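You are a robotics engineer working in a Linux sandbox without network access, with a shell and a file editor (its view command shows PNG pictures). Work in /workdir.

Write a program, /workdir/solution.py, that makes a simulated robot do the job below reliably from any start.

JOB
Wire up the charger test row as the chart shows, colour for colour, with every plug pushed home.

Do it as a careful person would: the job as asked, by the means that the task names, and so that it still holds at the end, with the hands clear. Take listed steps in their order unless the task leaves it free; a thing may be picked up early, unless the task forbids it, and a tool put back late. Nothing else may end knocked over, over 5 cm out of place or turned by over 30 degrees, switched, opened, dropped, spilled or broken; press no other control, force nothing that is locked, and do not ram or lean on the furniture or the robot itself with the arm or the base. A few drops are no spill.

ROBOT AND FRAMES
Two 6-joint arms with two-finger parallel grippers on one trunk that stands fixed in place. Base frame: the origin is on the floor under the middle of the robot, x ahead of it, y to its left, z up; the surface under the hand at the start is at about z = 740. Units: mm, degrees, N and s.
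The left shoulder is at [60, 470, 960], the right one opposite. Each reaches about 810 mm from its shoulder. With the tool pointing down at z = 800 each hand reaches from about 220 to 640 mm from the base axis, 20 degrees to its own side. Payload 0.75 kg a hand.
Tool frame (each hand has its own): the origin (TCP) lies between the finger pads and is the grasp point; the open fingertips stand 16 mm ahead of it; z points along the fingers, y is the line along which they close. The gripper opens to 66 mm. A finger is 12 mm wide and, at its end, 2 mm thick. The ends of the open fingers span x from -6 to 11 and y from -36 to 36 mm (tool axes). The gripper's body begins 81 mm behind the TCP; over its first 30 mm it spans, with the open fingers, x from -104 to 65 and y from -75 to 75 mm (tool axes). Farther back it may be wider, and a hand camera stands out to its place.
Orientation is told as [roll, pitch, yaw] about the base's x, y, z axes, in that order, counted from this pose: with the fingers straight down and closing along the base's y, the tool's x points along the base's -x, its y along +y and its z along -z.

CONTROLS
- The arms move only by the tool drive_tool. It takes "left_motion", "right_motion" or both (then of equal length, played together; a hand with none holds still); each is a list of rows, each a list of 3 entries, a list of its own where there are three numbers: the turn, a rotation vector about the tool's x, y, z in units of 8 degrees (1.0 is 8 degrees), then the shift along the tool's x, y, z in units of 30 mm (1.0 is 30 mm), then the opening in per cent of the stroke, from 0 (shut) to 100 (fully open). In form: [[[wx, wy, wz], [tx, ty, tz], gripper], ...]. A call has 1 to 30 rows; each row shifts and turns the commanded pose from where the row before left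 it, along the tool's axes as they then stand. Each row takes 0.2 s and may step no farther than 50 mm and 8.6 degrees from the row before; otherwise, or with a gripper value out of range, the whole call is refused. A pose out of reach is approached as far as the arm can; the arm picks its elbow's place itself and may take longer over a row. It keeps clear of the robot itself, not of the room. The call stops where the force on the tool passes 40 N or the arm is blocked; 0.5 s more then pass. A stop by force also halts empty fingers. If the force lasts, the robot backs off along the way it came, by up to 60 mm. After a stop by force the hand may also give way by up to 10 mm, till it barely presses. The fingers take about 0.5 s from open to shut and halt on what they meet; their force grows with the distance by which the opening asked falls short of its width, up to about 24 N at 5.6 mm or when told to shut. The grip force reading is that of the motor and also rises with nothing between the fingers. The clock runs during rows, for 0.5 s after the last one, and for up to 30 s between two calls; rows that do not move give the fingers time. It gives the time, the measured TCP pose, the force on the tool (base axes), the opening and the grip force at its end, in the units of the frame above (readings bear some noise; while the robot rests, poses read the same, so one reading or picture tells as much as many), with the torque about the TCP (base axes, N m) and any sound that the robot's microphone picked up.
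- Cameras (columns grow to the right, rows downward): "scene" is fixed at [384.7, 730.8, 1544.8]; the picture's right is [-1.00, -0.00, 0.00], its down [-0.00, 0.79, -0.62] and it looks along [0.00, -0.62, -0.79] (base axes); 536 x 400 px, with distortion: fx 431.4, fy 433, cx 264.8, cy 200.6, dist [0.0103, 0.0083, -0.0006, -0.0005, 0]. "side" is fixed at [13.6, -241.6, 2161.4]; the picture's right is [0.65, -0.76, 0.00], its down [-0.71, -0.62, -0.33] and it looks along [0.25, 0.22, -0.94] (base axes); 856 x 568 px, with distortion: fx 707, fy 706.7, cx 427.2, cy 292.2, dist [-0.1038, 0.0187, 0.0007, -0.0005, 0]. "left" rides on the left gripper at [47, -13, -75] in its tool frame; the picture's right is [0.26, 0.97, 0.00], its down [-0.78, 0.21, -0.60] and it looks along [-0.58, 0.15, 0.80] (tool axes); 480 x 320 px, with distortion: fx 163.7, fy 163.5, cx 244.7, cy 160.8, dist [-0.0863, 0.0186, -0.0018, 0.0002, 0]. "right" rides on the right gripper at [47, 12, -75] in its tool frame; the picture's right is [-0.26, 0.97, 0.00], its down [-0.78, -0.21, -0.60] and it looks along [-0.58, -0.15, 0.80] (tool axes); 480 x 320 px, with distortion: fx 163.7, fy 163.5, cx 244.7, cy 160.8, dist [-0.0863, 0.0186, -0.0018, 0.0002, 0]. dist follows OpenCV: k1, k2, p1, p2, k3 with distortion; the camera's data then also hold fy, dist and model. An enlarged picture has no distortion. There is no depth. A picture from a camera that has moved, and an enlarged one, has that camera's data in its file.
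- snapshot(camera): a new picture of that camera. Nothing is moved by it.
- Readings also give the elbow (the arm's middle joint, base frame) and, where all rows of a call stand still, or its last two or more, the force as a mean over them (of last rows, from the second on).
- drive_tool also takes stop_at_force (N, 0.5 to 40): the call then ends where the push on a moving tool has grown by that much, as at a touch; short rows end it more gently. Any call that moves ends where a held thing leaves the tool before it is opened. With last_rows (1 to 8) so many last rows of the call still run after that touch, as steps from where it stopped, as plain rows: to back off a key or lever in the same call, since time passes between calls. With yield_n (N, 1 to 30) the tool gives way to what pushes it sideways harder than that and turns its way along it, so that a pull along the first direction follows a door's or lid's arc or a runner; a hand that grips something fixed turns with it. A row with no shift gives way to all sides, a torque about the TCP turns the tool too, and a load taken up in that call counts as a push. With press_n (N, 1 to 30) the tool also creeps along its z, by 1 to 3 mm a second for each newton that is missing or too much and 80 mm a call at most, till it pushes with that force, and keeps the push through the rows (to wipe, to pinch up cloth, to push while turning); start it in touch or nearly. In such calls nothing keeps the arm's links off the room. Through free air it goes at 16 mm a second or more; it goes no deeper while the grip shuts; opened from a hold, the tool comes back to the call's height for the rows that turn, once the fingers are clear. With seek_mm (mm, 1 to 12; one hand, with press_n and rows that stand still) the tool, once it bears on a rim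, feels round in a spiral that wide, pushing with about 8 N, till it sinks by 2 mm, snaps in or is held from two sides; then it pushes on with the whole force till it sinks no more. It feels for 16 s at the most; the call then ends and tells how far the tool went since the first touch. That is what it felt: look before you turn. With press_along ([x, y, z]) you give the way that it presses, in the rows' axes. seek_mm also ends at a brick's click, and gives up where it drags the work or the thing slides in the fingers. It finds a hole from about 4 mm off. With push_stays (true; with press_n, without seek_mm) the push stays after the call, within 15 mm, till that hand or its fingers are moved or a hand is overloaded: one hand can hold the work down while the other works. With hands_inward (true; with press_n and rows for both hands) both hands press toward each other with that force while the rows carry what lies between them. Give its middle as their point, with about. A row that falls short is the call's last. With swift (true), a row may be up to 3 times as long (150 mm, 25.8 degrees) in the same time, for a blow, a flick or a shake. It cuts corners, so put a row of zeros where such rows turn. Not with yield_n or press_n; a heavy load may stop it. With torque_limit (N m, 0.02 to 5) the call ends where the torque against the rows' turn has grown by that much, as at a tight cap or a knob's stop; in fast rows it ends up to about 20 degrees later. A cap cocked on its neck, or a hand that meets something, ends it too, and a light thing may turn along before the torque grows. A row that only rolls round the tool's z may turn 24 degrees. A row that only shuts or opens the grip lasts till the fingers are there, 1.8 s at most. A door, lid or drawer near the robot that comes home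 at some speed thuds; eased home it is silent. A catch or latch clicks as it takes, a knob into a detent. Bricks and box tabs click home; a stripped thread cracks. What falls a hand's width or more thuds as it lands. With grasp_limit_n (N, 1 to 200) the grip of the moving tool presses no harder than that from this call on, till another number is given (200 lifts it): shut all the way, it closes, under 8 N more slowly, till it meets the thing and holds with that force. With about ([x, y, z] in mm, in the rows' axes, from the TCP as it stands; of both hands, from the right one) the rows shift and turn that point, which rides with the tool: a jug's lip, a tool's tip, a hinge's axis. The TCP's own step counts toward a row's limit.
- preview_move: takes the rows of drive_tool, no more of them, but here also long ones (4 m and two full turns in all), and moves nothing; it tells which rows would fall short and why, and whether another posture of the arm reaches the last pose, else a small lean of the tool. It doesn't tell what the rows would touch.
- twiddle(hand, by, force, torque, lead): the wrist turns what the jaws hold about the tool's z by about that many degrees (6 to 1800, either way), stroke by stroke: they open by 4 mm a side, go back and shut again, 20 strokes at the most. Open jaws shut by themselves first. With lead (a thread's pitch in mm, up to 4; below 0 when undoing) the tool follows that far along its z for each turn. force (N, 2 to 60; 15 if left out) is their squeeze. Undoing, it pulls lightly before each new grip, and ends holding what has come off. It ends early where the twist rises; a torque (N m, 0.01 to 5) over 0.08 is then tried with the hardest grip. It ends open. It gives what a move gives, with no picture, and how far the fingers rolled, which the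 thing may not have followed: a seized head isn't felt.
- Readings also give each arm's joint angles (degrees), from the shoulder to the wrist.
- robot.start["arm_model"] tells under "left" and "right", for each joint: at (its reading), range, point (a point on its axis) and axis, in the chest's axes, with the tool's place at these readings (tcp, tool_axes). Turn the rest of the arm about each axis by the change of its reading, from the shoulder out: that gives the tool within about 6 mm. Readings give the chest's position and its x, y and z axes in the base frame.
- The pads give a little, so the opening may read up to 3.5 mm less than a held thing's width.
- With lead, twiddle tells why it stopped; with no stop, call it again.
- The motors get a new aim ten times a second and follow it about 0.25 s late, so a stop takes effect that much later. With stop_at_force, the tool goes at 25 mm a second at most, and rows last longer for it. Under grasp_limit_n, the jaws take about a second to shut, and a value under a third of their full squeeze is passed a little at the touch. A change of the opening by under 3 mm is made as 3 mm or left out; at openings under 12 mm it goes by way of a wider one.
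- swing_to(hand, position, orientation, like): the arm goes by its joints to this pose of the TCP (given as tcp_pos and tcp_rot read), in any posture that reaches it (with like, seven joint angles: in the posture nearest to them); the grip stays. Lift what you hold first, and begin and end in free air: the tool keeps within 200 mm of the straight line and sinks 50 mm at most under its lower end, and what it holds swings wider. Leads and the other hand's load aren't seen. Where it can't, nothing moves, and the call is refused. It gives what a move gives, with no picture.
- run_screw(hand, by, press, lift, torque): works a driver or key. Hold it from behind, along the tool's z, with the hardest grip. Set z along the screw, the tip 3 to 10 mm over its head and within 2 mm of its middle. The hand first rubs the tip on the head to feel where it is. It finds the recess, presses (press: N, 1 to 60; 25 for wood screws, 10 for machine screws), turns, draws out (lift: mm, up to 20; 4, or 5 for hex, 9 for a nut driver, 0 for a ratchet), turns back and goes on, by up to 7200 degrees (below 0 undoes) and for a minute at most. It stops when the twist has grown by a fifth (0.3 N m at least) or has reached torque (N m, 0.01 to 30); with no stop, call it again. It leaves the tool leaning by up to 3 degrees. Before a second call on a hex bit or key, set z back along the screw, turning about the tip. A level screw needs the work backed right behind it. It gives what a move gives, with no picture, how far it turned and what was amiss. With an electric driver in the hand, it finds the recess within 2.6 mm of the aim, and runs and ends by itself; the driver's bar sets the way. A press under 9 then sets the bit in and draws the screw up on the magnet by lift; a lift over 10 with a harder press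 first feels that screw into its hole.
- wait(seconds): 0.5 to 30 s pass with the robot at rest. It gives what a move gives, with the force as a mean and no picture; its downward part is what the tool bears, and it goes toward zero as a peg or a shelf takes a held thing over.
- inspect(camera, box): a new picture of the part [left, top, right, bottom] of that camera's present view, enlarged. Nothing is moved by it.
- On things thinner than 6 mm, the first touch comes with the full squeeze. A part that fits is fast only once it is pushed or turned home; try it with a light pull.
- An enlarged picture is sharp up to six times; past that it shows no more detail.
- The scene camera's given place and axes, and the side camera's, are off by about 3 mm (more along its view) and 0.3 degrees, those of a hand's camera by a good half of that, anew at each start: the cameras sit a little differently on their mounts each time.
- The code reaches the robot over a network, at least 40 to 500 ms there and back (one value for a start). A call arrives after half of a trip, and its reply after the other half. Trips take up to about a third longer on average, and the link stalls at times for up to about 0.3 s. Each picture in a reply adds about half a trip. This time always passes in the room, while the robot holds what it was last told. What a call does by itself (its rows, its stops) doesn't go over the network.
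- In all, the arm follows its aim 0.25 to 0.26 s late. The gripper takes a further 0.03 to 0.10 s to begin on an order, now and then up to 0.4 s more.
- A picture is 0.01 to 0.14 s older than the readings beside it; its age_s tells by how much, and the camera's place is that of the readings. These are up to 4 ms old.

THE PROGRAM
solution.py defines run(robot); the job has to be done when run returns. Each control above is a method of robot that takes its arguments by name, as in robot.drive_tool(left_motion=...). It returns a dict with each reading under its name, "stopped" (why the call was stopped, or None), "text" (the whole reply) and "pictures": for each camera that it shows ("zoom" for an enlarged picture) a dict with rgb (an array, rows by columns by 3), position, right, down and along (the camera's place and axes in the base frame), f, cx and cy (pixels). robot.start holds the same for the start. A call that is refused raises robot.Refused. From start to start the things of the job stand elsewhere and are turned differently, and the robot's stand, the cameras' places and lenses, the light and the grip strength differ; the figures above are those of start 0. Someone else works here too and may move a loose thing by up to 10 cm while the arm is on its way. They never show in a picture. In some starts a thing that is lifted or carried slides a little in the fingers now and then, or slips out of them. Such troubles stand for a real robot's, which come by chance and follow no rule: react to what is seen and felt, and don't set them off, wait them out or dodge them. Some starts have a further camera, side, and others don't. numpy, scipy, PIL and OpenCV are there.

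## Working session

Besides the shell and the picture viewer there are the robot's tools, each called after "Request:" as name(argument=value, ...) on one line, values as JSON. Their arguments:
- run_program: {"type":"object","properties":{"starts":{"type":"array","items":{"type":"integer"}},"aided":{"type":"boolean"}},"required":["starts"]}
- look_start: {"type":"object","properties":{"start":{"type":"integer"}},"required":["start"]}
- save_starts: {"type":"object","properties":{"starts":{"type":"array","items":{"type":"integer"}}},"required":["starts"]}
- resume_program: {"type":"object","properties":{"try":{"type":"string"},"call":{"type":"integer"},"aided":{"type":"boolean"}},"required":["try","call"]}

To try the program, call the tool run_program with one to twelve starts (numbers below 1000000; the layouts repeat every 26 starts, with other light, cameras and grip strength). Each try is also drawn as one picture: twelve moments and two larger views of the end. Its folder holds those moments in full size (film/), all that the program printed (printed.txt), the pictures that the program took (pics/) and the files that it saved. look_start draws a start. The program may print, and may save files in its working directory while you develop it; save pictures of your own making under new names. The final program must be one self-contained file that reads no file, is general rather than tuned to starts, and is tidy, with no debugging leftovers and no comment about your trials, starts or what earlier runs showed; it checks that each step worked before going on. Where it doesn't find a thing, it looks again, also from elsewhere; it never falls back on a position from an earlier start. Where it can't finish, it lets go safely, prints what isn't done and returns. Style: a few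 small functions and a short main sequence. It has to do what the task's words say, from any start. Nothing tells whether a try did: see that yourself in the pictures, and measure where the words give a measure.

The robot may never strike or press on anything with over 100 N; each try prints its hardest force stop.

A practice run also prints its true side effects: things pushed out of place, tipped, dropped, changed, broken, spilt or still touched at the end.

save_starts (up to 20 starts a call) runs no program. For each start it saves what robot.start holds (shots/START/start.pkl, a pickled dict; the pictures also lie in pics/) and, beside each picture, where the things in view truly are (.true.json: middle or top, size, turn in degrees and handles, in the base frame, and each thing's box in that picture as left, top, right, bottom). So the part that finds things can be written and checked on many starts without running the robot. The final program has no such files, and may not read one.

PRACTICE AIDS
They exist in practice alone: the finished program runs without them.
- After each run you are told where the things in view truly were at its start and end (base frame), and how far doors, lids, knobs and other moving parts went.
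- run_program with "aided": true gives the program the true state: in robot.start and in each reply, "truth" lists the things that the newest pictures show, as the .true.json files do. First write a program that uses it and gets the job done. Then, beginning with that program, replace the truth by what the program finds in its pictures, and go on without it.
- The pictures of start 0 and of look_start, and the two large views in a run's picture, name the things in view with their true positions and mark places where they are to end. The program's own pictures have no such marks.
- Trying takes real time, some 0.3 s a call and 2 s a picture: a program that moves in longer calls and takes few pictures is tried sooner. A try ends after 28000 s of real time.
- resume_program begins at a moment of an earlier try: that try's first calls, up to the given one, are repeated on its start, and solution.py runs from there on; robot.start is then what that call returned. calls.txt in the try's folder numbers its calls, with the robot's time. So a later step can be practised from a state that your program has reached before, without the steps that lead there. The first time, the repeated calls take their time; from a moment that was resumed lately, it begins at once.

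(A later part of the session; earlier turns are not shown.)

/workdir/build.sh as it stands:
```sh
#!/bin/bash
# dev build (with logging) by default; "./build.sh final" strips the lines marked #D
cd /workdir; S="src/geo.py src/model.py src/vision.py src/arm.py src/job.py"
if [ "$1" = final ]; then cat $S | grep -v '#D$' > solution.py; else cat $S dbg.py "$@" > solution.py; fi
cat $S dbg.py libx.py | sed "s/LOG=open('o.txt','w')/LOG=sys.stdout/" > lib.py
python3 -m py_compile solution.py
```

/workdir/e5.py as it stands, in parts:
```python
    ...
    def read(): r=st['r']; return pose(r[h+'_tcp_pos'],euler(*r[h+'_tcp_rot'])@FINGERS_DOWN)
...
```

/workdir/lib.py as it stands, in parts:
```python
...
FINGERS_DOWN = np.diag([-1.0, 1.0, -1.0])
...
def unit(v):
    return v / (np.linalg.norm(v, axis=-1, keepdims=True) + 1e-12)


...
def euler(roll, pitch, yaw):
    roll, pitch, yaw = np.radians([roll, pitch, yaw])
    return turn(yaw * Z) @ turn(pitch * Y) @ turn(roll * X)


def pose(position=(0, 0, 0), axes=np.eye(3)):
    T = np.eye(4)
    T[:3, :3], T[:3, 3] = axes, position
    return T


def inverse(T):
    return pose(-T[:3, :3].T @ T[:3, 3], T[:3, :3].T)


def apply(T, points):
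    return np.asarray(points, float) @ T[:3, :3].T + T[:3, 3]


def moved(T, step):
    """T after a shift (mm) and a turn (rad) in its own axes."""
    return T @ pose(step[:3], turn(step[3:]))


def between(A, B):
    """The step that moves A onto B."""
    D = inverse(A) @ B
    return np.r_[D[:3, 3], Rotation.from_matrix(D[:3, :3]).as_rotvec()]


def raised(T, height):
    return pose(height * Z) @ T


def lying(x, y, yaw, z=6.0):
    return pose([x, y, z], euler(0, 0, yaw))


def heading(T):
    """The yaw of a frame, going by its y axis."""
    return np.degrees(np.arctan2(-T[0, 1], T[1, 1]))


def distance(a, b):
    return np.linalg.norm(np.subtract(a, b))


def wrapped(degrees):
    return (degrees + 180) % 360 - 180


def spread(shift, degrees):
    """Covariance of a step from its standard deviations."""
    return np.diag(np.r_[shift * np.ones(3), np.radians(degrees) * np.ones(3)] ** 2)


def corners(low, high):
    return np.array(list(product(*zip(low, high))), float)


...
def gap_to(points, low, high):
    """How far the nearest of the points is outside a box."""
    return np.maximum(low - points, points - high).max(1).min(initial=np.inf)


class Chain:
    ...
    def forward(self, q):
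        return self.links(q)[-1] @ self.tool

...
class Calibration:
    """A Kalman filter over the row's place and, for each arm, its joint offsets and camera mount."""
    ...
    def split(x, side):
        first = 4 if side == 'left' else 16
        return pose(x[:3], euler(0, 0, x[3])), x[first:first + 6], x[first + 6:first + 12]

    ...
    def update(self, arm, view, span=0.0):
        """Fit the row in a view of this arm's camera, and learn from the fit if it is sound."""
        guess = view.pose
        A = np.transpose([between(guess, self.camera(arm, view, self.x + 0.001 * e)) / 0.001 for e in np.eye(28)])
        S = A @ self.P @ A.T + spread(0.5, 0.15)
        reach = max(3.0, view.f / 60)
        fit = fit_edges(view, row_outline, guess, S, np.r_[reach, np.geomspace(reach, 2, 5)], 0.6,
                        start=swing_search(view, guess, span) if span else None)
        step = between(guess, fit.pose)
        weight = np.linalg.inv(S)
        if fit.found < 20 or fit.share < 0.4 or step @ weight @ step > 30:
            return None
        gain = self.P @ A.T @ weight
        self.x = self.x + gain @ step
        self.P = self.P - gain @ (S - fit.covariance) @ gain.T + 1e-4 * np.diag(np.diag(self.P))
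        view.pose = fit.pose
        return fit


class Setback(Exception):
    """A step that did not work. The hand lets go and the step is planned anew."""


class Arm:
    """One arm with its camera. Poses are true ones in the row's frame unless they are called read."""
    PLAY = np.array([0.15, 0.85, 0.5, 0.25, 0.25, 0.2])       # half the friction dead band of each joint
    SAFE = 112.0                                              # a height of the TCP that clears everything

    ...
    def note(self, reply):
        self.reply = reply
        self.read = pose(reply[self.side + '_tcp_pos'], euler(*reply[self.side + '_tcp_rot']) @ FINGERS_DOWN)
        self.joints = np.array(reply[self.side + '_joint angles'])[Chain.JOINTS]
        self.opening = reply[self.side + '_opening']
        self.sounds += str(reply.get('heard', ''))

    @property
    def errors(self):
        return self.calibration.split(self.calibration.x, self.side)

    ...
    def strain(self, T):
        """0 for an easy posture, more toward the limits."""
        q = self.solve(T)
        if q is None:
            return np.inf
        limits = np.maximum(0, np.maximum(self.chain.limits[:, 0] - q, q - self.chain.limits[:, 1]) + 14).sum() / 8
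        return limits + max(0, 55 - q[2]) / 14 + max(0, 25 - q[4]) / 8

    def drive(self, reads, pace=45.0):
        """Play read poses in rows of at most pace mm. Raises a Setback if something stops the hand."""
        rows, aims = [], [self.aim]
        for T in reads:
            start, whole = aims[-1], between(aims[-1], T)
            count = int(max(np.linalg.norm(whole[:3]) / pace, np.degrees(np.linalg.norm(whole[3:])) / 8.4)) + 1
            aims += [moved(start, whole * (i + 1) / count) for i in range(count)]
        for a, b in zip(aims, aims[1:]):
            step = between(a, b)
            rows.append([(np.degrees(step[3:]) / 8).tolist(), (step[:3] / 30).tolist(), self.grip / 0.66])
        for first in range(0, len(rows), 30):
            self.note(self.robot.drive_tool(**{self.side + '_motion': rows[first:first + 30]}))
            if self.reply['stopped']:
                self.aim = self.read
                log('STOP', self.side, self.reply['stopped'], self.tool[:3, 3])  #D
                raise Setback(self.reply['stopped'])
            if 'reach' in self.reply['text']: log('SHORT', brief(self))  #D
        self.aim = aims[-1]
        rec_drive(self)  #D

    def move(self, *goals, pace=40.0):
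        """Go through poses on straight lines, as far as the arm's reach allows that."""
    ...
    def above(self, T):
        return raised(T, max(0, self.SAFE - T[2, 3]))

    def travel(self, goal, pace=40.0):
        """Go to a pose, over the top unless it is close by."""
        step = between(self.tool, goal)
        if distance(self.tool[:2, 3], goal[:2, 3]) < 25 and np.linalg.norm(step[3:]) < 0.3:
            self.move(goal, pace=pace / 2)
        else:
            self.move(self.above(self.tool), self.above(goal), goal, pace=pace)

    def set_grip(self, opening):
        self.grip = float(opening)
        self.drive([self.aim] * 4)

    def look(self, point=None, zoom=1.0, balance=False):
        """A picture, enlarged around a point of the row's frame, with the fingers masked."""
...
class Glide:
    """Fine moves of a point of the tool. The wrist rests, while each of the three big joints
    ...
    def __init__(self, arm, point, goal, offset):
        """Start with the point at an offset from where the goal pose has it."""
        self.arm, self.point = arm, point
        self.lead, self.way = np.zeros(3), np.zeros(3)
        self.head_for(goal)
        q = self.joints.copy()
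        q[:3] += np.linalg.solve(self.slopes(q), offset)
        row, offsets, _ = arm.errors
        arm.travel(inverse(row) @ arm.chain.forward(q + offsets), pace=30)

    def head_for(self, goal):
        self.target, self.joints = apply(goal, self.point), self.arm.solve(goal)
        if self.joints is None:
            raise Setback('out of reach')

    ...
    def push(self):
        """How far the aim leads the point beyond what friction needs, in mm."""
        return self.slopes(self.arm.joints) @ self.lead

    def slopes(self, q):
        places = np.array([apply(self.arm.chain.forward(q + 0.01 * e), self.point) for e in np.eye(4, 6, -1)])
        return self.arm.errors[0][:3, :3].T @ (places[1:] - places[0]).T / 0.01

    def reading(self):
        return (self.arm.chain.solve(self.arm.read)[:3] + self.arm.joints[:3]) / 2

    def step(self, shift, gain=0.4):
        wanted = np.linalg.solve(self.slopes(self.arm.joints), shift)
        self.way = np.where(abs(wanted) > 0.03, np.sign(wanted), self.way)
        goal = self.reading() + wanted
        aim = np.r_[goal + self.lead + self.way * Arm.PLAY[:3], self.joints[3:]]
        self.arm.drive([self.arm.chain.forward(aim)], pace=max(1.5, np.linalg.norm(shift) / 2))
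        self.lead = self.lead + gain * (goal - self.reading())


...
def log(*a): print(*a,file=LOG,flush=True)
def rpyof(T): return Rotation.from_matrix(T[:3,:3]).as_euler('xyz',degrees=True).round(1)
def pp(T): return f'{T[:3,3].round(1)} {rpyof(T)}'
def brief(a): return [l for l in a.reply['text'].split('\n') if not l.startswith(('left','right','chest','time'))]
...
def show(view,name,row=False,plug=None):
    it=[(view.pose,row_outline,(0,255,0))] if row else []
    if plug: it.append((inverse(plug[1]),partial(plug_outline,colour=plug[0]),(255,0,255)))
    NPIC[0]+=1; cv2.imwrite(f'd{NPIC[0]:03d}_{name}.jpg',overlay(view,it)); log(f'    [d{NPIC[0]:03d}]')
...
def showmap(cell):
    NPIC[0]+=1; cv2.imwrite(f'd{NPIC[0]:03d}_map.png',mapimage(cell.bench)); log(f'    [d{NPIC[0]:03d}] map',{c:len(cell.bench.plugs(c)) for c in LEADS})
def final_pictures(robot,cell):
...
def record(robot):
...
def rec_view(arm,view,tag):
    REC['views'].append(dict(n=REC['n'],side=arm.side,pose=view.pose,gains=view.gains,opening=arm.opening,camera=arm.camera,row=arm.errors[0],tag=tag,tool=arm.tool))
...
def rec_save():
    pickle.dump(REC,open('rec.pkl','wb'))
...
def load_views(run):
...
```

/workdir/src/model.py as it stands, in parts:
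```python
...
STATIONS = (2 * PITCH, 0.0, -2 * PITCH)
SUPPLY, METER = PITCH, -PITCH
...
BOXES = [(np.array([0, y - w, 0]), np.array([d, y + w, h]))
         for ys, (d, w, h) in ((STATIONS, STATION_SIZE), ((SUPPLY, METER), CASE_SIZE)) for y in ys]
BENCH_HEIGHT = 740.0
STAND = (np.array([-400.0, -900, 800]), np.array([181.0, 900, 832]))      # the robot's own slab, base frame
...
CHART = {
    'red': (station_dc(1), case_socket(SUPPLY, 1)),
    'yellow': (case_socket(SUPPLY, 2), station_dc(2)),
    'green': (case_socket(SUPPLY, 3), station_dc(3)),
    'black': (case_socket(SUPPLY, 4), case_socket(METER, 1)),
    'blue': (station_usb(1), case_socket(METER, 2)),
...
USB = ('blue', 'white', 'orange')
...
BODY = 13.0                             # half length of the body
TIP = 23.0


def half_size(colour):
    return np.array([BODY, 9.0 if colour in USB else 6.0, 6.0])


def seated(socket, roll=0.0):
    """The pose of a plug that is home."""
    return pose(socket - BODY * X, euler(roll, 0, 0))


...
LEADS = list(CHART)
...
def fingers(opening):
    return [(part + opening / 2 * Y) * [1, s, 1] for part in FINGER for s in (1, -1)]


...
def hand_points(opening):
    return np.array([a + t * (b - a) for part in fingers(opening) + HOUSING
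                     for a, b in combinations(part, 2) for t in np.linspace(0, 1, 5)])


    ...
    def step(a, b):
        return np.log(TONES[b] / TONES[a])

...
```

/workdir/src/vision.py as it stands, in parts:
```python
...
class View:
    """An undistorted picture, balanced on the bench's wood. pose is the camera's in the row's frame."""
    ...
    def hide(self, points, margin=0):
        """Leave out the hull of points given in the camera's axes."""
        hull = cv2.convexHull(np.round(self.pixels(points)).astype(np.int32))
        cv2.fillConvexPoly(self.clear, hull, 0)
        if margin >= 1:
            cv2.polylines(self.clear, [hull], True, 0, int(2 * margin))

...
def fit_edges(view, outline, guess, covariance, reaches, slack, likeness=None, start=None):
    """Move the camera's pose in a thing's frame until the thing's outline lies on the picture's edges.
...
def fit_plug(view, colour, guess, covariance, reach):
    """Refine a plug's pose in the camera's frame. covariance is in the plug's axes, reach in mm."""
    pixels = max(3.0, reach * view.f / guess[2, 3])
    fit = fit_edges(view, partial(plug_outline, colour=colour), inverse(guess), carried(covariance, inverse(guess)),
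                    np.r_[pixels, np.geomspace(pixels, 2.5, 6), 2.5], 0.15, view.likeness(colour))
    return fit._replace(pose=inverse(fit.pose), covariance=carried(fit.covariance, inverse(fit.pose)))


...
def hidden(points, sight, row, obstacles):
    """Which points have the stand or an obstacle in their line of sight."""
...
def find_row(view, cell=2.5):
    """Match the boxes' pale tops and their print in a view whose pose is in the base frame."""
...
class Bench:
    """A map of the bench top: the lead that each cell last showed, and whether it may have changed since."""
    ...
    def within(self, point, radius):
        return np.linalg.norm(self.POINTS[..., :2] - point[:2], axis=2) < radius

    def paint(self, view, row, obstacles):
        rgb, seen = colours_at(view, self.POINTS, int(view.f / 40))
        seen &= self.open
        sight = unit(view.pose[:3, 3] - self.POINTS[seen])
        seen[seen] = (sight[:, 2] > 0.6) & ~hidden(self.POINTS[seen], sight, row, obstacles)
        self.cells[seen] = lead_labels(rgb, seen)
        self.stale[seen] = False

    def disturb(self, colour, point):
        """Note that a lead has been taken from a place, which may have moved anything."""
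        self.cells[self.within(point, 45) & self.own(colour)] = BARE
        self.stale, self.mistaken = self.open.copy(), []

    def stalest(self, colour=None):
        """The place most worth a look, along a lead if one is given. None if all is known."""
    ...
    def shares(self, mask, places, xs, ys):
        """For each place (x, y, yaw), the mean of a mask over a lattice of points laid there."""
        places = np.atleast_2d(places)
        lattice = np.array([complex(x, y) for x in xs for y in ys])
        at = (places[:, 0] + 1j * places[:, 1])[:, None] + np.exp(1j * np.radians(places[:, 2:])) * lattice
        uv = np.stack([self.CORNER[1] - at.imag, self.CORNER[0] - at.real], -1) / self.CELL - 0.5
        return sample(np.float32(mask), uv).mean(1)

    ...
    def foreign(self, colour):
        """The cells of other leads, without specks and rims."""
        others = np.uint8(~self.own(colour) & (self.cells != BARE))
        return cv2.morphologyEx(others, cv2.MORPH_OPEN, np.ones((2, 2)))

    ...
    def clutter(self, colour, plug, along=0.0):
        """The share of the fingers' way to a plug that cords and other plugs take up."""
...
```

View /tmp/m.png

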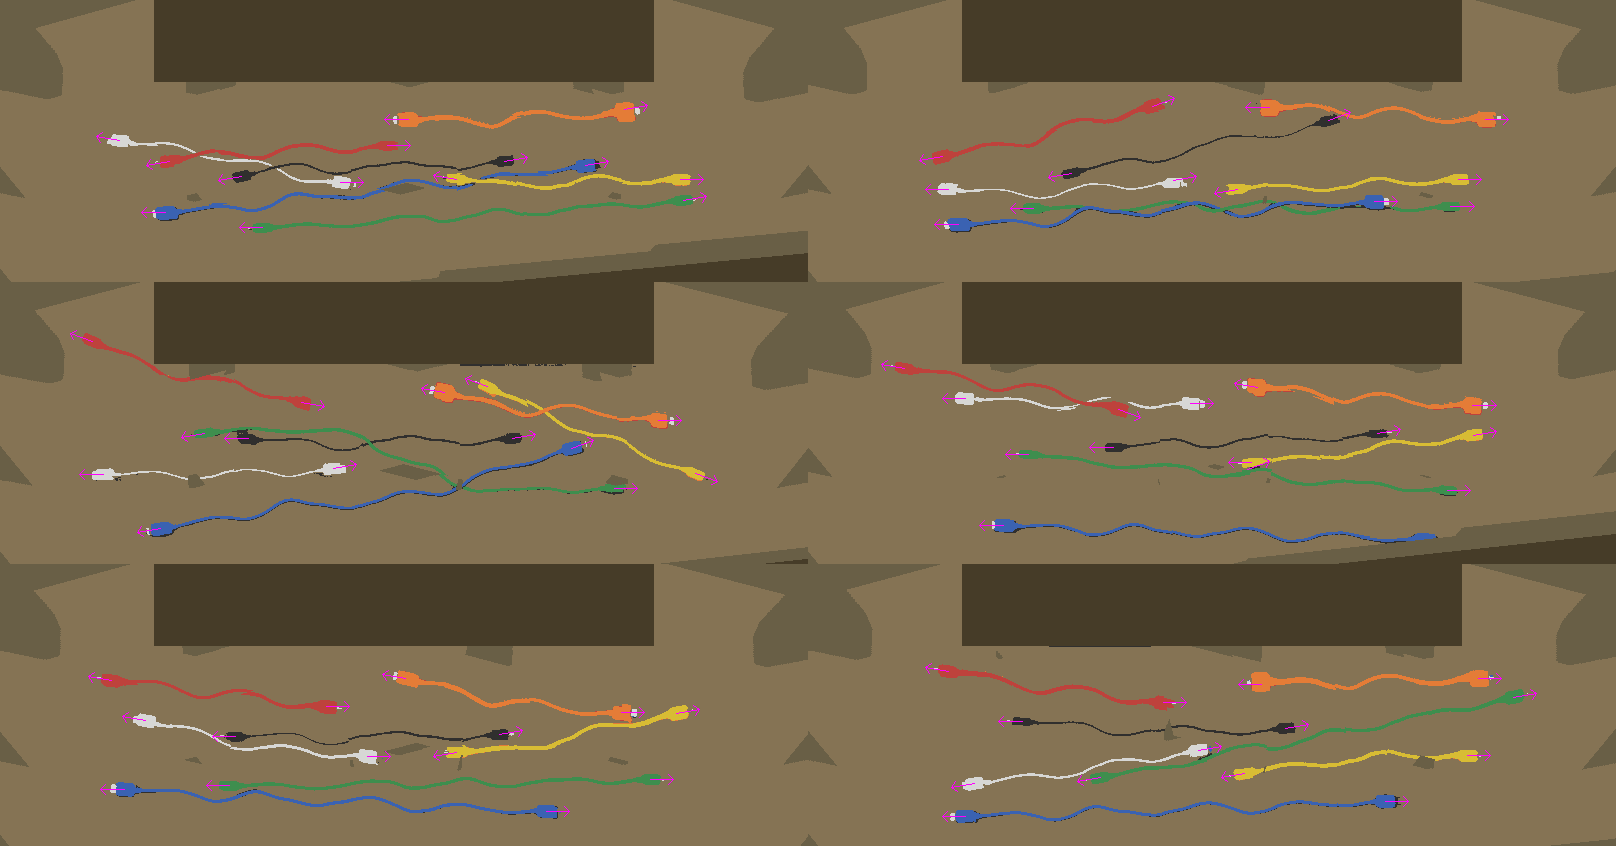

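```bash
cd /workdir && python3 - <<'EOF'
def sub(p, a, b):
    s=open(p).read(); assert s.count(a)==1, (p,a,s.count(a)); open(p,'w').write(s.replace(a,b))
a='src/arm.py'
sub(a,'''        view.pose = fit.pose
        return fit
''','''        view.pose = fit.pose
        return fit

    def centre(self, arm, point):
        """Learn that a point given in the camera's axes lies midway between the fingers."""
        def aside(x):
            return apply(moved(arm.mount, self.split(x, arm.side)[2]), point)[1]

        A = np.array([(aside(self.x + 0.001 * e) - aside(self.x)) / 0.001 for e in np.eye(28)])
        gain = self.P @ A / (A @ self.P @ A + 0.4)
        self.x, self.P = self.x - gain * aside(self.x), self.P - np.outer(gain, A @ self.P)
''')
sub(a,"""            if 'reach' in self.reply['text']: log('SHORT', brief(self))  #D
""","""            if 'reach' in self.reply['text']: log('SHORT', [l[l.index('reach') - 80:][:200] for l in self.reply['text'].split('\\n') if 'reach' in l])  #D
""")
sub(a,"""        self.opening = reply[self.side + '_opening']
""","""        self.opening = reply[self.side + '_opening']
        self.force = np.array(reply[self.side + '_ft_force'])
""")
sub(a,"""        arm.travel(inverse(row) @ arm.chain.forward(q + offsets), pace=30)
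""","""        arm.travel(inverse(row) @ arm.chain.forward(q + offsets), pace=30)
        if distance(self.error, offset) > 25:
            raise Setback('the hand is held back')
""")
sub(a,"self.lead = self.lead + gain * (goal - self.reading())","self.lead = np.clip(self.lead + gain * (goal - self.reading()), -4, 4)")
v='src/vision.py'
s=open(v).read()
s+='''
    def cord_pieces(self, colour):
        """Poses of straight pieces of a lead's cord."""
        own, pieces = self.own(colour), []
        depth = cv2.distanceTransform(np.uint8(own), cv2.DIST_L2, 3)
        for point in self.POINTS[own & (depth == cv2.dilate(depth, np.ones((3, 3)))) & (depth < 3)]:
            if all(distance(point, other[:3, 3]) > 15 for other in pieces):
                places = [(*point[:2], yaw) for yaw in range(-90, 90, 6)]
                along = self.shares(depth, places, np.linspace(-14, 14, 15), [0])
                if self.shares(own, places[along.argmax()], np.linspace(-14, 14, 15), [0])[0] > 0.9:
                    pieces.append(lying(*places[along.argmax()], CORD))
        return pieces
'''
open(v,'w').write(s)
sub('src/model.py',"TIP = 23.0\n","TIP = 23.0\nCORD = 2.2                              # a cord's radius\n")
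EOF
cat > src/job.py <<'EOF'


# ---------------------------------------------------------------- planning

MOST_TRIES = 12                                     # for one socket
Way = namedtuple('Way', 'cost kind arm held')       # held is the pose of what is taken in the tool's frame
NO_WAY = Way(np.inf, None, None, None)


def cheapest(ways):
    return min([NO_WAY, *ways], key=lambda way: way.cost)


def jaws(colour):
    """The opening with which the fingers come down around a plug."""
    return 2 * half_size(colour)[1] + 11


@lru_cache(None)
def hold(tilt, roll=0, along=-1, depth=4.8, yaw=0):
    """A plug's pose in the tool's frame: the hand leans back by tilt and aside by roll,
    and its fingertips reach depth below the plug's axis."""
    axes = euler(roll, 0, yaw) @ euler(0, -tilt, 0) @ FINGERS_DOWN
    lowest = (corners((-6.2, -12, 16.3), (6.2, 12, 16.3)) @ axes.T)[:, 2].min()
    return inverse(pose(along * X - axes[:, 2] * (lowest + depth) / axes[2, 2], axes))


def squared(held):
    """A held plug's pose once the pads have centred it and set it parallel to themselves."""
    side = np.sign(held[1, 1]) * Y
    ahead = unit(held[:3, 0] * [1, 0, 1])
    return pose(held[:3, 3] * [1, 0, 1], np.transpose([ahead, side, np.cross(ahead, side)]))


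class Cell:
    """The robot and what is known of its workplace."""

    def __init__(self, robot, row):
        self.calibration = Calibration(row)
        self.arms = [Arm(robot, side, self.calibration) for side in ('left', 'right')]
        self.bench = Bench(row)
        self.wired = set()
        self.tries = Counter()
        self.active = None

    @property
    def row(self):
        return self.arms[0].errors[0]

    @property
    def obstacles(self):
        return BOXES + [(socket - np.array([42, 9, 7]), socket + np.array([0, 9, 7])) for socket in self.wired]

    def open_sockets(self, colour):
        return [socket for socket in CHART[colour] if socket not in self.wired]

    def room(self, T, opening):
        """The gap between the fixed things and the hand at a pose or on its way down to it."""
        points = apply(T, hand_points(opening))
        low = points[points[:, 2] < 100]
        near = low[low[:, 0] > -60]
        return min(apply(self.row, low)[:, 0].min(initial=np.inf) - STAND[1][0],
                   points[hand_points(opening)[:, 2] < -10, 2].min() - 6,
                   *(gap_to(near, *box) for box in self.obstacles))

    def effort(self, arm, T, opening, margin=4.0):
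        """The cost of bringing a hand down to a pose: infinite if it can't get there."""
        cost = arm.strain(T) + 0.3 * arm.strain(raised(T, 70))
        room = self.room(T, opening) if cost < np.inf else 0
        return cost + max(0, margin + 4 - room) / 6 if room > margin else np.inf

    def park(self, arm):
        side = 1 if arm.side == 'left' else -1
        arm.travel(inverse(self.row) @ pose([330, side * 440, BENCH_HEIGHT + 240], FINGERS_DOWN))

    def use(self, arm):
        """Give one arm the room over the bench."""
        if self.active not in (None, arm):
            self.park(self.active)
        self.active = arm
        return arm

    def note(self, view):
        self.bench.paint(view, self.row, self.obstacles)


def best_roll(cell, arm, held, colour, socket):
    """Cost and roll of the easiest way to push a held plug into its socket."""
    width = 2 * half_size(colour)[1]
    return min((cell.effort(arm, seated(socket, roll) @ inverse(held), width + 4, margin=0.5) + abs(roll) / 30, roll)
               for roll in ((0,) if colour in USB else (0, -12, 12, -24, 24)))


def insertions(cell, colour, socket):
    """The hands and holds with which a socket can be served, if not far worse than the best."""
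    ways = [Way(best_roll(cell, arm, hold(tilt), colour, socket)[0] + abs(tilt - 33) / 25, 'insert', arm, hold(tilt))
            for arm in cell.arms for tilt in range(20, 51, 5)]
    return [way for way in ways if way.cost < cheapest(ways).cost + 1.2]


def direct_way(cell, colour, plug, ways):
    return cheapest(way._replace(cost=way.cost + 0.5 * cell.effort(way.arm, plug @ inverse(way.held), jaws(colour)))
                    for way in ways)


def staging_way(cell, colour, plug):
    """The easiest grasp of any kind. Among other leads the fingertips stay above their cords."""
    along = min((-1, -7, 6), key=lambda along: cell.bench.clutter(colour, plug, along) + abs(along + 1) / 150)
    depth = 1.5 if cell.bench.clutter(colour, plug, along) > 0.03 else 4.8
    ways = []
    for arm, tilt, roll, yaw in product(cell.arms, (5, 20, 35), (0, -12, 12, -22, 22), (0, 180)):
        held = hold(tilt, roll, along, max(depth, min(5.5, abs(roll) / 4)), yaw)
        cost = cell.effort(arm, plug @ inverse(held), jaws(colour)) + abs(roll) / 15 + yaw / 120 + abs(tilt - 20) / 60
        ways.append(Way(cost, 'stage', arm, held))
    return cheapest(ways)


def plan(cell, colour, plug, socket):
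    way = NO_WAY
    if cell.bench.clutter(colour, plug) < 0.04 + 0.02 * cell.tries[socket]:
        way = direct_way(cell, colour, plug, insertions(cell, colour, socket))
    return way if way.kind else staging_way(cell, colour, plug)


def tugging_way(cell, colour, point):
    """A way to pinch a lead's cord near a point, and the piece of cord that it is for."""
    ends = set(CHART[colour]) & cell.wired
    pieces = [(distance(piece[:3, 3], point) / 50 + 20 * cell.bench.clutter(colour, piece), piece)
              for piece in cell.bench.cord_pieces(colour) if all(distance(piece[:3, 3], end) > 130 for end in ends)]
    best = NO_WAY, None
    for cost, piece in sorted(pieces, key=lambda option: option[0]):
        for arm, tilt, roll, yaw in product(cell.arms, (3, 20), (0, -14, 14), (0, 180)) if cost < best[0].cost else ():
            held = hold(tilt, roll, 0, CORD, yaw)
            total = cost + cell.effort(arm, piece @ inverse(held), 16) + abs(roll) / 10 + tilt / 40
            if total < best[0].cost:
                best = Way(total, 'tug', arm, held), piece
    return best


def staging_spot(cell, arm, held, colour, plug, socket):
    """A free place within the lead's reach from which the plug can go straight to its socket."""
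    places = np.array(list(product(range(-240, -90, 20), range(-440, 441, 20), range(-90, 91, 30))), float)
    crowd = cell.bench.shares(cell.bench.foreign(colour), places, np.linspace(-24, 28, 14), np.linspace(-30, 30, 16))
    costs = (25 * crowd + np.linalg.norm(places[:, :2] - plug[:2, 3], axis=1) / 200
             + np.linalg.norm(places[:, :2] - socket[:2], axis=1) / 300
             + abs(wrapped(places[:, 2] - heading(plug))) / 120 + abs(places[:, 2]) / 200)
    for end in set(CHART[colour]) & cell.wired:
        leash = max(distance(end, plug[:3, 3]) - 20, distance(end, socket) + 90)
        costs[np.linalg.norm(places[:, :2] - end[:2], axis=1) > leash] += 100
    ways = insertions(cell, colour, socket)
    for x, y, yaw in places[np.argsort(costs)[:1500]]:
        spot = lying(x, y, yaw)
        if cell.effort(arm, spot @ inverse(held), jaws(colour), margin=8) < 1.5 and all(
                direct_way(cell, colour, lying(x, y, yaw + off), ways).cost < cheapest(ways).cost + 1.5 for off in (-20, 20)):
            return spot
    return lying(np.clip(plug[0, 3], -220, -120), plug[1, 3], heading(plug))


def awkwardness(cell, colour, plug):
    """Low for plugs that lie free and near the row, where wired leads would later cover them."""
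    hemmed = plug[0, 3] > -32 and abs(plug[1, 3]) < 400 or (cell.row @ plug)[0, 3] < STAND[1][0] + 40
    return 15 * cell.bench.clutter(colour, plug) - min(plug[0, 3], -30) / 100 + 2.5 * hemmed


def next_job(cell):
    """The colour, socket and plug (None if it is not on the map) to go on with. Begun leads go first."""
    options = []
    for colour in LEADS:
        sockets = cell.open_sockets(colour)
        plugs = cell.bench.plugs(colour)[:len(sockets)] if sockets else []
        choices = [(2.0, socket, None) for socket in sockets if not plugs]
        for plug in plugs:
            is_left = plug[1, 3] > np.mean([other[1, 3] for other in plugs]) if len(plugs) > 1 else plug[1, 0] > 0
            socket = sockets[0 if is_left else -1]
            choices.append((awkwardness(cell, colour, plug) + distance(plug[:3, 3], socket) / 500, socket, plug))
        options += [(cost + 3 * len(sockets) + 0.7 * (colour in USB) + 1.5 * max(0, cell.tries[socket] - 2),
                     colour, socket, plug) for cost, socket, plug in choices if cell.tries[socket] < MOST_TRIES]
    return min(options, key=lambda option: option[0])[1:] if options else None


# ---------------------------------------------------------------- looking

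def locate_row(robot):
    """The row's pose in the base frame, from the fixed camera that shows it best."""
    found = []
    for camera in ('scene', 'side'):
        if camera in robot.start['pictures'] and not any(score > 1.0 for score, _ in found):
            height, width = robot.start['pictures'][camera]['rgb'].shape[:2]
            found.append(find_row(View(robot.inspect(camera=camera, box=[0, 0, width, height])['pictures']['zoom'])))
    log('row', [(f[0], pp(f[1])) for f in found])  #D
    return max(found, key=lambda match: match[0])[1]


def calibrate(cell):
    """Show each hand's camera the row from several sides."""
    for arm in cell.arms:
        cell.park(arm)
    for arm, side in zip(cell.arms, (1, -1)):
        sound = 0
        for x, y, tilt, yaw in ((-110, 280, 5, 0), (-110, 170, 30, -20), (-120, 330, 25, -60), (-130, 220, 20, 50),
                                (-150, 250, 15, 20), (-140, 360, 10, -30), (-160, 140, 25, 0)):
            T = pose([x, side * y, 125], euler(0, -tilt, side * yaw) @ FINGERS_DOWN)
            if sound < 4 and arm.strain(T) < np.inf:
                cell.use(arm).travel(T)
                view = arm.look(balance=True)
                fit = cell.calibration.update(arm, view, span=(7, 3, 2, 2)[sound])
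                sound += fit is not None
                log('cal', arm.side, fit and (fit.found, round(fit.share, 2)), arm.errors[1], pp(cell.row))  #D


def overlook(cell, point, zoom, height=290):
    """Look at a point from above, with the hand that gets there more easily, and note what lies there."""
    views = []
    for arm, tilt, aside in product(cell.arms, (5, -10, 20, -25), (0, 0.3, -0.2)):
        sight = np.array([-np.tan(np.radians(tilt + 7)), aside if arm.side == 'left' else -aside, 1])
        camera, axes = point + height * sight, euler(0, -tilt, 0) @ FINGERS_DOWN
        T = pose(camera - axes @ arm.camera[:3, 3], axes)
        blocked = hidden(point[None] - 12 * X, unit(sight)[None], cell.row, BOXES)[0] or camera[0] > -10
        views.append((arm.strain(T) + 5 * blocked + 3 * abs(aside) + abs(tilt - 5) / 30 + 0.5 * (arm is not cell.active), arm, T))
    _, arm, T = min(views, key=lambda view: view[0])
    cell.use(arm).grip = 66.0
    arm.travel(T)
    view = arm.look(point, zoom, balance=True)
    cell.calibration.update(arm, view)
    cell.note(view)
    cell.bench.stale[cell.bench.within(point, 30)] = False
    rec_view(arm, view, ('survey', point)); log('  look', point, arm.side); show(view, 'survey', row=True)  #D
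    return view


def survey(cell, colour=None):
    """Look over the bench: all of it, or until a plug of this colour turns up."""
    while not (colour and cell.bench.plugs(colour)):
        point = cell.bench.stalest(colour)
        if point is None:
            break
        overlook(cell, point, 1.7)


def sight_plug(view, colour, plug, reach):
    """A lying plug's level pose as its outline in a view gives it, or None."""
    fit = fit_plug(view, colour, inverse(view.pose) @ plug, spread([reach, reach, 2], [5, 5, 2 * reach]), reach)
    seen = view.pose @ fit.pose
    log('  sight', colour, pp(seen), fit.found, round(fit.share, 2), 'moved', seen[:3, 3] - plug[:3, 3])  #D
    show(view, 'sight_' + colour, plug=(colour, fit.pose))  #D
    return lying(*seen[:2, 3], heading(seen), max(seen[2, 3], 6)) if fit.found > 12 and fit.share > 0.45 else None


def look_closely(cell, way, target, opening):
    """A picture of a place from where the hand will come down on it."""
    arm = cell.use(way.arm)
    arm.grip = opening
    arm.travel(raised(target @ inverse(way.held), 75))
    view = arm.look(target[:3, 3], 2.2, balance=True)
    cell.note(view)
    rec_view(arm, view, ('close', target))  #D
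    return view


def examine(cell, way, colour, plug):
    """Look at a plug again. Gives its pose, or None if there is none."""
    view = look_closely(cell, way, plug, jaws(colour)) if way.kind else overlook(cell, plug[:3, 3], 3.0)
    near = [other for other in cell.bench.plugs(colour) if distance(other[:3, 3], plug[:3, 3]) < 25]
    seen = sight_plug(view, colour, near[0] if near else plug, 5)
    if near and seen is None:
        cell.bench.mistaken.append((colour, near[0][:3, 3]))
    return seen


def sight_held(arm, colour, held, slack):
    """A picture of the plug in the fingers, and its pose there: None if it is not as it should be."""
    view = arm.look((arm.tool @ held)[:3, 3] + 8 * X, 4)
    rec_view(arm, view, ('held', colour, held, slack))  #D
    fit = fit_plug(view, colour, inverse(arm.camera) @ squared(held), spread([slack, 1.5, slack], [1, 2 * slack, 1]), slack)
    view.hide(apply(fit.pose, corners(-half_size(colour), half_size(colour))), 2)
    log('  held', colour, pp(arm.camera @ fit.pose), fit.found, round(fit.share, 2), 'moved', between(held, arm.camera @ fit.pose) * [1, 1, 1, 57, 57, 57])  #D
    view.plug = (colour, fit.pose)  #D
    return view, arm.camera @ fit.pose if fit.found >= 8 and fit.share > 0.35 else None


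def gaps_at(cell, sockets):
    """How far the plugs in neighbouring sockets stand out: infinite where there is none."""
    view = overlook(cell, np.mean(sockets, axis=0) - 22 * X, 2.2, height=200)
    rec_view(cell.active, view, ('check', sockets))  #D
    gaps = []
    for socket in sockets:
        colour = next(colour for colour in LEADS if socket in CHART[colour])
        fits = [fit_plug(view, colour, inverse(view.pose) @ pose(-out * X) @ seated(socket), spread([3, 1, 1], [8, 1.5, 1.5]), 3)
                for out in (0, 5)]
        fit = max(fits, key=lambda fit: fit.found)
        gaps.append(-BODY - (view.pose @ fit.pose)[0, 3] if fit.found > 12 and fit.share > 0.4 else np.inf)
        log('CHECK', colour, socket, [(f.found, round(f.share, 2), ((view.pose @ f.pose)[:3, 3] - seated(socket)[:3, 3]).round(1)) for f in fits])  #D
    return gaps


# ---------------------------------------------------------------- handling

def lower(glide, give=1.2):
    """Bring a gliding hand down onto its target or onto what is in the way. Gives how far above the target it ends."""
    free = None
    for _ in range(10):
        error = glide.error
        if error[2] < give and np.hypot(*error[:2]) < 1.5:
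            break
        glide.step(-error * [1, 1, min(1, max(3, 0.55 * error[2]) / max(error[2], 1e-6))], gain=0.5)
        log('    l', glide.error, glide.push, glide.arm.force)  #D
        if free is None or glide.error[2] < error[2] - 1.5:
            free = glide.lead, glide.push[2]
        elif glide.push[2] < free[1] - 3.5 or glide.arm.force[2] > 28:
            glide.lead = free[0]
            glide.step(np.zeros(3))
            break
    log('  lowered', glide.error, glide.push)  #D
    return glide.error[2]


def grasp(way, target, colour=None):
    """Come down around a plug or a piece of cord and shut the fingers. Gives the glide and the hold."""
    arm = way.arm
    glide = Glide(arm, 10 * Z, target @ inverse(way.held), 24 * Z)
    seen = sight_plug(arm.look(target[:3, 3], 3.5), colour, target, 3) if colour else target
    if seen is None:
        raise Setback('the plug is not where it was')
    glide.head_for(seen @ inverse(way.held))
    if lower(glide, 1.2 if colour else 0.0) > 6:
        raise Setback('something is under the fingers')
    arm.set_grip(0)
    log('  opening', arm.opening)  #D
    if arm.opening < (7 if colour else 1):
        raise Setback('the fingers are empty')
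    return glide, squared(inverse(arm.tool) @ seen)


def pick(cell, way, colour, plug):
    """Take a plug and lift it. Gives its pose in the tool's frame, and whether that is sure."""
    arm = cell.use(way.arm)
    arm.grip = jaws(colour)
    _, held = grasp(way, plug, colour)
    cell.bench.disturb(colour, plug[:3, 3])
    arm.move(raised(arm.tool, 25), pose(55 * Z - 20 * plug[:3, 0]) @ arm.tool, pace=15)
    view, seen = sight_held(arm, colour, held, 2.5)
    show(view, 'lifted_' + colour, plug=view.plug)  #D
    if seen is None or not -3 < arm.opening - 2 * half_size(colour)[1] < 0.5:
        return held, False
    sighted = inverse(arm.camera) @ seen
    cell.calibration.centre(arm, sighted[:3, 3])
    return arm.camera @ sighted, True


def let_go(arm, opening):
    """Take the strain off the hand, open it and lift it away."""
    arm.drive([arm.read], pace=4)
    arm.set_grip(min(66, opening))
    back = moved(arm.tool, np.r_[-20 * Z, np.zeros(3)])
    arm.move(back, raised(back, 45), pace=15)


def lay_down(cell, arm, held, colour, spot):
    log('  lay down', pp(spot))  #D
    lower(Glide(arm, held[:3, 3], raised(spot, 1.5) @ inverse(squared(held)), 14 * Z), give=1.5)
    let_go(arm, jaws(colour))
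    view = arm.look(spot[:3, 3], 1.6, balance=True)
    cell.note(view)
    show(view, 'laid_' + colour)  #D


def tug(cell, colour, point):
    """Draw a lead out to the open middle of the bench by its cord, taking it near a point."""
    way, piece = tugging_way(cell, colour, point)
    if way.kind:
        look_closely(cell, way, piece, 16)
        way, piece = tugging_way(cell, colour, piece[:3, 3])
    if not way.kind:
        raise Setback('no piece of the cord can be reached')
    log('  tug', colour, pp(piece), way.arm.side, way.cost)  #D
    arm = cell.use(way.arm)
    arm.grip = 16.0
    grasp(way, piece)
    cell.bench.disturb(colour, point)
    aim = np.array([-170, np.clip(np.mean(CHART[colour], axis=0)[1], piece[1, 3] - 60, piece[1, 3] + 60), CORD])
    end = pose(np.clip(aim - piece[:3, 3], -110, 110) + 8 * Z) @ arm.tool
    arm.move(raised(arm.tool, 30), raised(end, 25), end, pace=15)
    let_go(arm, 20)
    overlook(cell, (point + end[:3, 3]) / 2 * [1, 1, 0], 1.7)


def feed(glide, roll, advance, gain=0.4, slack=0.0):
    """One step toward the socket, on a ramp from below that keeps the socket in the camera's sight."""
    error = glide.error
    error = error + euler(roll, 0, 0) @ Z * np.interp(error[0] + advance, (-16, -5), (5, 0))
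    error -= np.clip(error, -slack, slack)
    glide.step(np.r_[advance, -error[1:]], gain)
    log('    g', glide.error, glide.push, glide.arm.force, glide.arm.sounds)  #D


def line_up(arm, held, colour, socket, roll, offset):
    """Bring the tip up to the socket, going by a picture of both. Gives the glide and the hold."""
    goal = pose(socket + offset - TIP * X, euler(roll, 0, 0))
    glide = Glide(arm, apply(held, TIP * X), goal @ inverse(held), euler(roll, 0, 0) @ [-28, 0, -5])
    for _ in range(12):
        feed(glide, roll, 3, gain=0.7)
        if glide.error[0] > -17:
            break
    view, seen = sight_held(arm, colour, held, 1.5)
    if seen is None:
        show(view, 'badheld_' + colour, plug=view.plug)  #D
        raise Setback('the plug has shifted in the fingers')
    fit = fit_edges(view, partial(row_outline, around=socket, radius=9), view.pose, spread(1.2, 0.05), (15, 10, 6, 3, 3), 0.2)
    shift = (fit.pose @ inverse(view.pose)) if fit.found >= 7 else np.eye(4)
    log('  socket', fit.found, round(fit.share, 2), apply(shift, socket) - socket)  #D
    view.pose = fit.pose; show(view, 'socket_' + colour, row=True, plug=view.plug)  #D
    glide.point, glide.target = apply(seen, TIP * X), apply(inverse(shift), socket + offset)
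    return glide, seen


def enter(glide, roll):
    """Feed the tip in until it meets resistance. True if that is inside the socket."""
    for _ in range(20):
        depth, off = glide.error[0], np.linalg.norm(glide.error[1:])
        if depth > -1.5 or depth > -3 and off < 0.5:
            break
        feed(glide, roll, 2.2 if depth < -7 else 1.2 if depth < -3 else 0.4)
    free = glide.push[0]
    for _ in range(12):
        feed(glide, roll, 1.5)
        if glide.push[0] - free > 2 or glide.error[0] > 5:
            break
    log('  entered', glide.error, glide.push[0] - free)  #D
    return glide.error[0] > 2.8


def press_home(glide, roll):
    """Push straight on, ever harder. True once the plug is heard to snap in.
    The joints' friction counts toward the arm's force limit, so the last of the push is made in one step."""
    arm, free = glide.arm, glide.lead
    for last_step in (4, 6, 8):
        glide.lead, start = free, (glide.slopes(arm.joints) @ free)[0]
        try:
            while 'snap' not in arm.sounds and glide.push[0] - start < 14 and glide.error[0] < 17:
                feed(glide, roll, last_step if np.linalg.norm(arm.force) > 29 else 1.5, gain=0.8, slack=0.7)
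        except Setback:
            continue
        break
    return 'snap' in arm.sounds


def insert(cell, arm, held, colour, socket):
    """Carry a held plug to its socket and push it home."""
    cost, roll = best_roll(cell, arm, held, colour, socket)
    log('  insert cost', cost, 'roll', roll)  #D
    if cost == np.inf:
        raise Setback('no way to the socket with this hold')
    arm.travel(arm.above(pose(socket - (TIP + 28) * X, euler(roll, 0, 0)) @ inverse(held)), pace=25)
    fit = cell.calibration.update(arm, arm.look())
    log('  cal', fit and (fit.found, round(fit.share, 2)), arm.joints)  #D
    arm.sounds = ''
    for offset in (0 * Z, Z, -Z, Y, -Y):
        glide, seen = line_up(arm, held, colour, socket, roll, 0.9 * offset)
        askew, held = np.degrees(np.linalg.norm(between(held, seen)[3:])), seen
        if askew < 5 and enter(glide, roll) and press_home(glide, roll):
            cell.wired.add(socket)
            log('HOME', colour, socket)  #D
            return let_go(arm, jaws(colour) - 2)
        arm.drive([arm.read], pace=4)
        arm.move(pose(-(12 + max(0, glide.error[0])) * X) @ arm.tool, pace=4)
    raise Setback('the plug does not go in')


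def prepare_spot(cell, way, colour, plug, socket):
    """Choose where to lay a plug down, by a fresh look at the place."""
    for _ in range(3):
        spot = staging_spot(cell, way.arm, way.held, colour, plug, socket)
        if cell.bench.stale[cell.bench.within(spot[:3, 3], 35)].mean() < 0.2:
            break
        overlook(cell, spot[:3, 3], 1.7)


def work_on(cell, colour, socket, plug):
    """Bring a plug one step nearer to being home in its socket."""
    log('JOB', colour, socket, plug is not None and pp(plug), 'try', cell.tries[socket], 't', max(a.reply['time'] for a in cell.arms))  #D
    if plug is None:
        survey(cell, colour)
        if not cell.bench.plugs(colour):
            cell.tries[socket] += 1
            showmap(cell)  #D
            tug(cell, colour, cell.bench.lost_end(colour))
        return
    plug = examine(cell, plan(cell, colour, plug, socket), colour, plug)
    if plug is None:
        return
    way = plan(cell, colour, plug, socket)
    log('  plan', way.kind, way.arm and way.arm.side, round(way.cost, 2), way.kind and rpyof(inverse(way.held) @ pose(axes=FINGERS_DOWN)), 'clutter', cell.bench.clutter(colour, plug))  #D
    cell.tries[socket] += 1
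    if not way.kind:
        return tug(cell, colour, apply(plug, -45 * X))
    if way.kind == 'stage':
        prepare_spot(cell, way, colour, plug, socket)
    held, sure = pick(cell, way, colour, plug)
    try:
        if way.kind == 'insert' and sure:
            return insert(cell, way.arm, held, colour, socket)
    except Setback as why:
        log('  SETBACK', why)  #D
        if socket in cell.wired or way.arm.opening < 7:
            raise
    lay_down(cell, way.arm, held, colour, staging_spot(cell, way.arm, held, colour, plug, socket))


def wire_up(cell):
    for _ in range(150):
        job = next_job(cell)
        if job is None:
            break
        try:
            work_on(cell, *job)
        except Setback as why:
            log('  SETBACK outer', why)  #D
            let_go(cell.active, cell.active.opening + 10)
        rec_save()  #D


def check_row(cell):
    for y in (*STATIONS, SUPPLY, METER):
        gaps_at(cell, [socket for ends in CHART.values() for socket in ends if abs(socket[1] - y) < 70])


def run(robot):
    record(robot)  #D
    cell = Cell(robot, locate_row(robot))
    calibrate(cell)
    survey(cell)
    showmap(cell)  #D
    wire_up(cell)
    check_row(cell)
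    for arm in cell.arms:
        cell.park(arm)
    log('END', len(cell.wired), {c: cell.open_sockets(c) for c in LEADS if cell.open_sockets(c)}, 'real', time.time() - T0)  #D
    final_pictures(robot, cell); rec_save()  #D
EOF
cat >> src/vision.py <<'EOF'

    def lost_end(self, colour):
        """Where a lead whose plug can't be made out most likely ends: at a doubtful patch, or far from its sockets."""
        doubtful = [place for name, place in self.mistaken if name == colour]
        points = [piece[:3, 3] for piece in self.cord_pieces(colour)] + [np.array(CHART[colour][0])]
        return doubtful[0] if doubtful else max(points, key=lambda point: distance(point, np.mean(CHART[colour], axis=0)))
EOF
./build.sh; cat > t1.py <<'EOF'
from lib import *
class R: pass
r=R(); r.start=pickle.load(open('shots/11/start.pkl','rb'))
Vs=load_views('runs/015_start37'); cell=Cell(r,Vs[0].rec['row'])
for V in Vs: cell.note(V)
t=time.time(); j=next_job(cell); print(j[:2],time.time()-t)
for c in LEADS:
    for p in cell.bench.plugs(c):
        t=time.time(); w=plan(cell,c,p,CHART[c][0 if p[1,0]>0 else 1]); t1=time.time(); w2,pc=tugging_way(cell,c,apply(p,-45*X)); print(c,pp(p),w.kind,round(w.cost,1),round(cell.bench.clutter(c,p),2),'tug',pp(pc),round(w2.cost,1),round(t1-t,2),round(time.time()-t1,2))
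print(cell.bench.stalest(),cell.bench.stalest('blue'),cell.bench.lost_end('blue'))
EOF
python3 t1.py
```

```text
('red', (0.0, 346.0, 29.9)) 0.06023097038269043
red [ -9.8 461.2   6. ] [ 0.  0. 80.] stage 0.2 0.0 tug [-14.2 417.8   2.2] [  0.   0. -90.] 0.2 0.06 0.04
red [-71.2 140.2   6. ] [   0.    0. -110.] insert 0.6 0.0 tug [-62.2 188.2   2.2] [ 0.  0. 78.] 0.9 0.02 0.03
yellow [-110.2 -392.2    6. ] [  0.   0. -80.] insert 1.0 0.0 tug [-117.8 -353.2    2.2] [  0.   0. -72.] 0.2 0.03 0.02
yellow [-150.8  -59.2    6. ] [ 0.  0. 90.] stage 0.0 0.17 tug [-144.8 -101.2    2.2] [  0.   0. -84.] 0.2 0.02 0.02
green [-192.8 -353.2    6. ] [  0.   0. -90.] insert 0.3 0.0 tug [-191.2 -320.2    2.2] [  0.   0. -84.] 0.4 0.02 0.05
green [-138.8  275.2    6. ] [ 0.  0. 90.] insert 0.1 0.0 tug [-141.8  228.8    2.2] [  0.   0. -90.] 0.2 0.02 0.04
green [-161.2  -53.2    6. ] [  0.   0. -70.] stage 0.0 0.29 tug [-171.8  -11.2    2.2] [  0.   0. -90.] 0.2 0.02 0.04
black [-128.2  148.2    6. ] [ 0.  0. 90.] insert 0.1 0.0 tug [-122.2   95.2    2.2] [  0.   0. -84.] 0.3 0.02 0.08
black [-107.2 -247.8    6. ] [  0.   0. -80.] insert 0.1 0.03 tug [-111.8 -210.8    2.2] [  0.   0. -78.] 0.3 0.03 0.07
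blue [-245.2  313.2    6. ] [ 0.  0. 90.] insert 0.5 0.0 tug [-245.2  270.8    2.2] [  0.   0. -90.] 0.2 0.01 0.03
white [-54.8 369.8   6. ] [ 0.  0. 90.] stage 0.8 0.0 tug [-54.8 326.2   2.2] [  0.   0. -90.] 1.1 0.03 0.03
white [-62.2  32.2   6. ] [  0.   0. -90.] stage 0.2 0.0 tug [-65.2  74.2   2.2] [  0.   0. -78.] 0.2 0.02 0.02
orange [ -65.2 -391.2    6. ] [  0.   0. -90.] insert 0.8 0.0 tug [ -66.8 -336.8    2.2] [  0.   0. -90.] 0.3 0.01 0.02
orange [-38.2 -67.8   6. ] [ 0.  0. 80.] stage 1.7 0.0 tug [ -56.2 -174.8    2.2] [ 0.  0. 84.] 1.4 0.02 0.05
[ 93.75 498.75   6.  ] [-276.75 -308.25    6.  ] [-264.75 -296.25    2.2 ]
```

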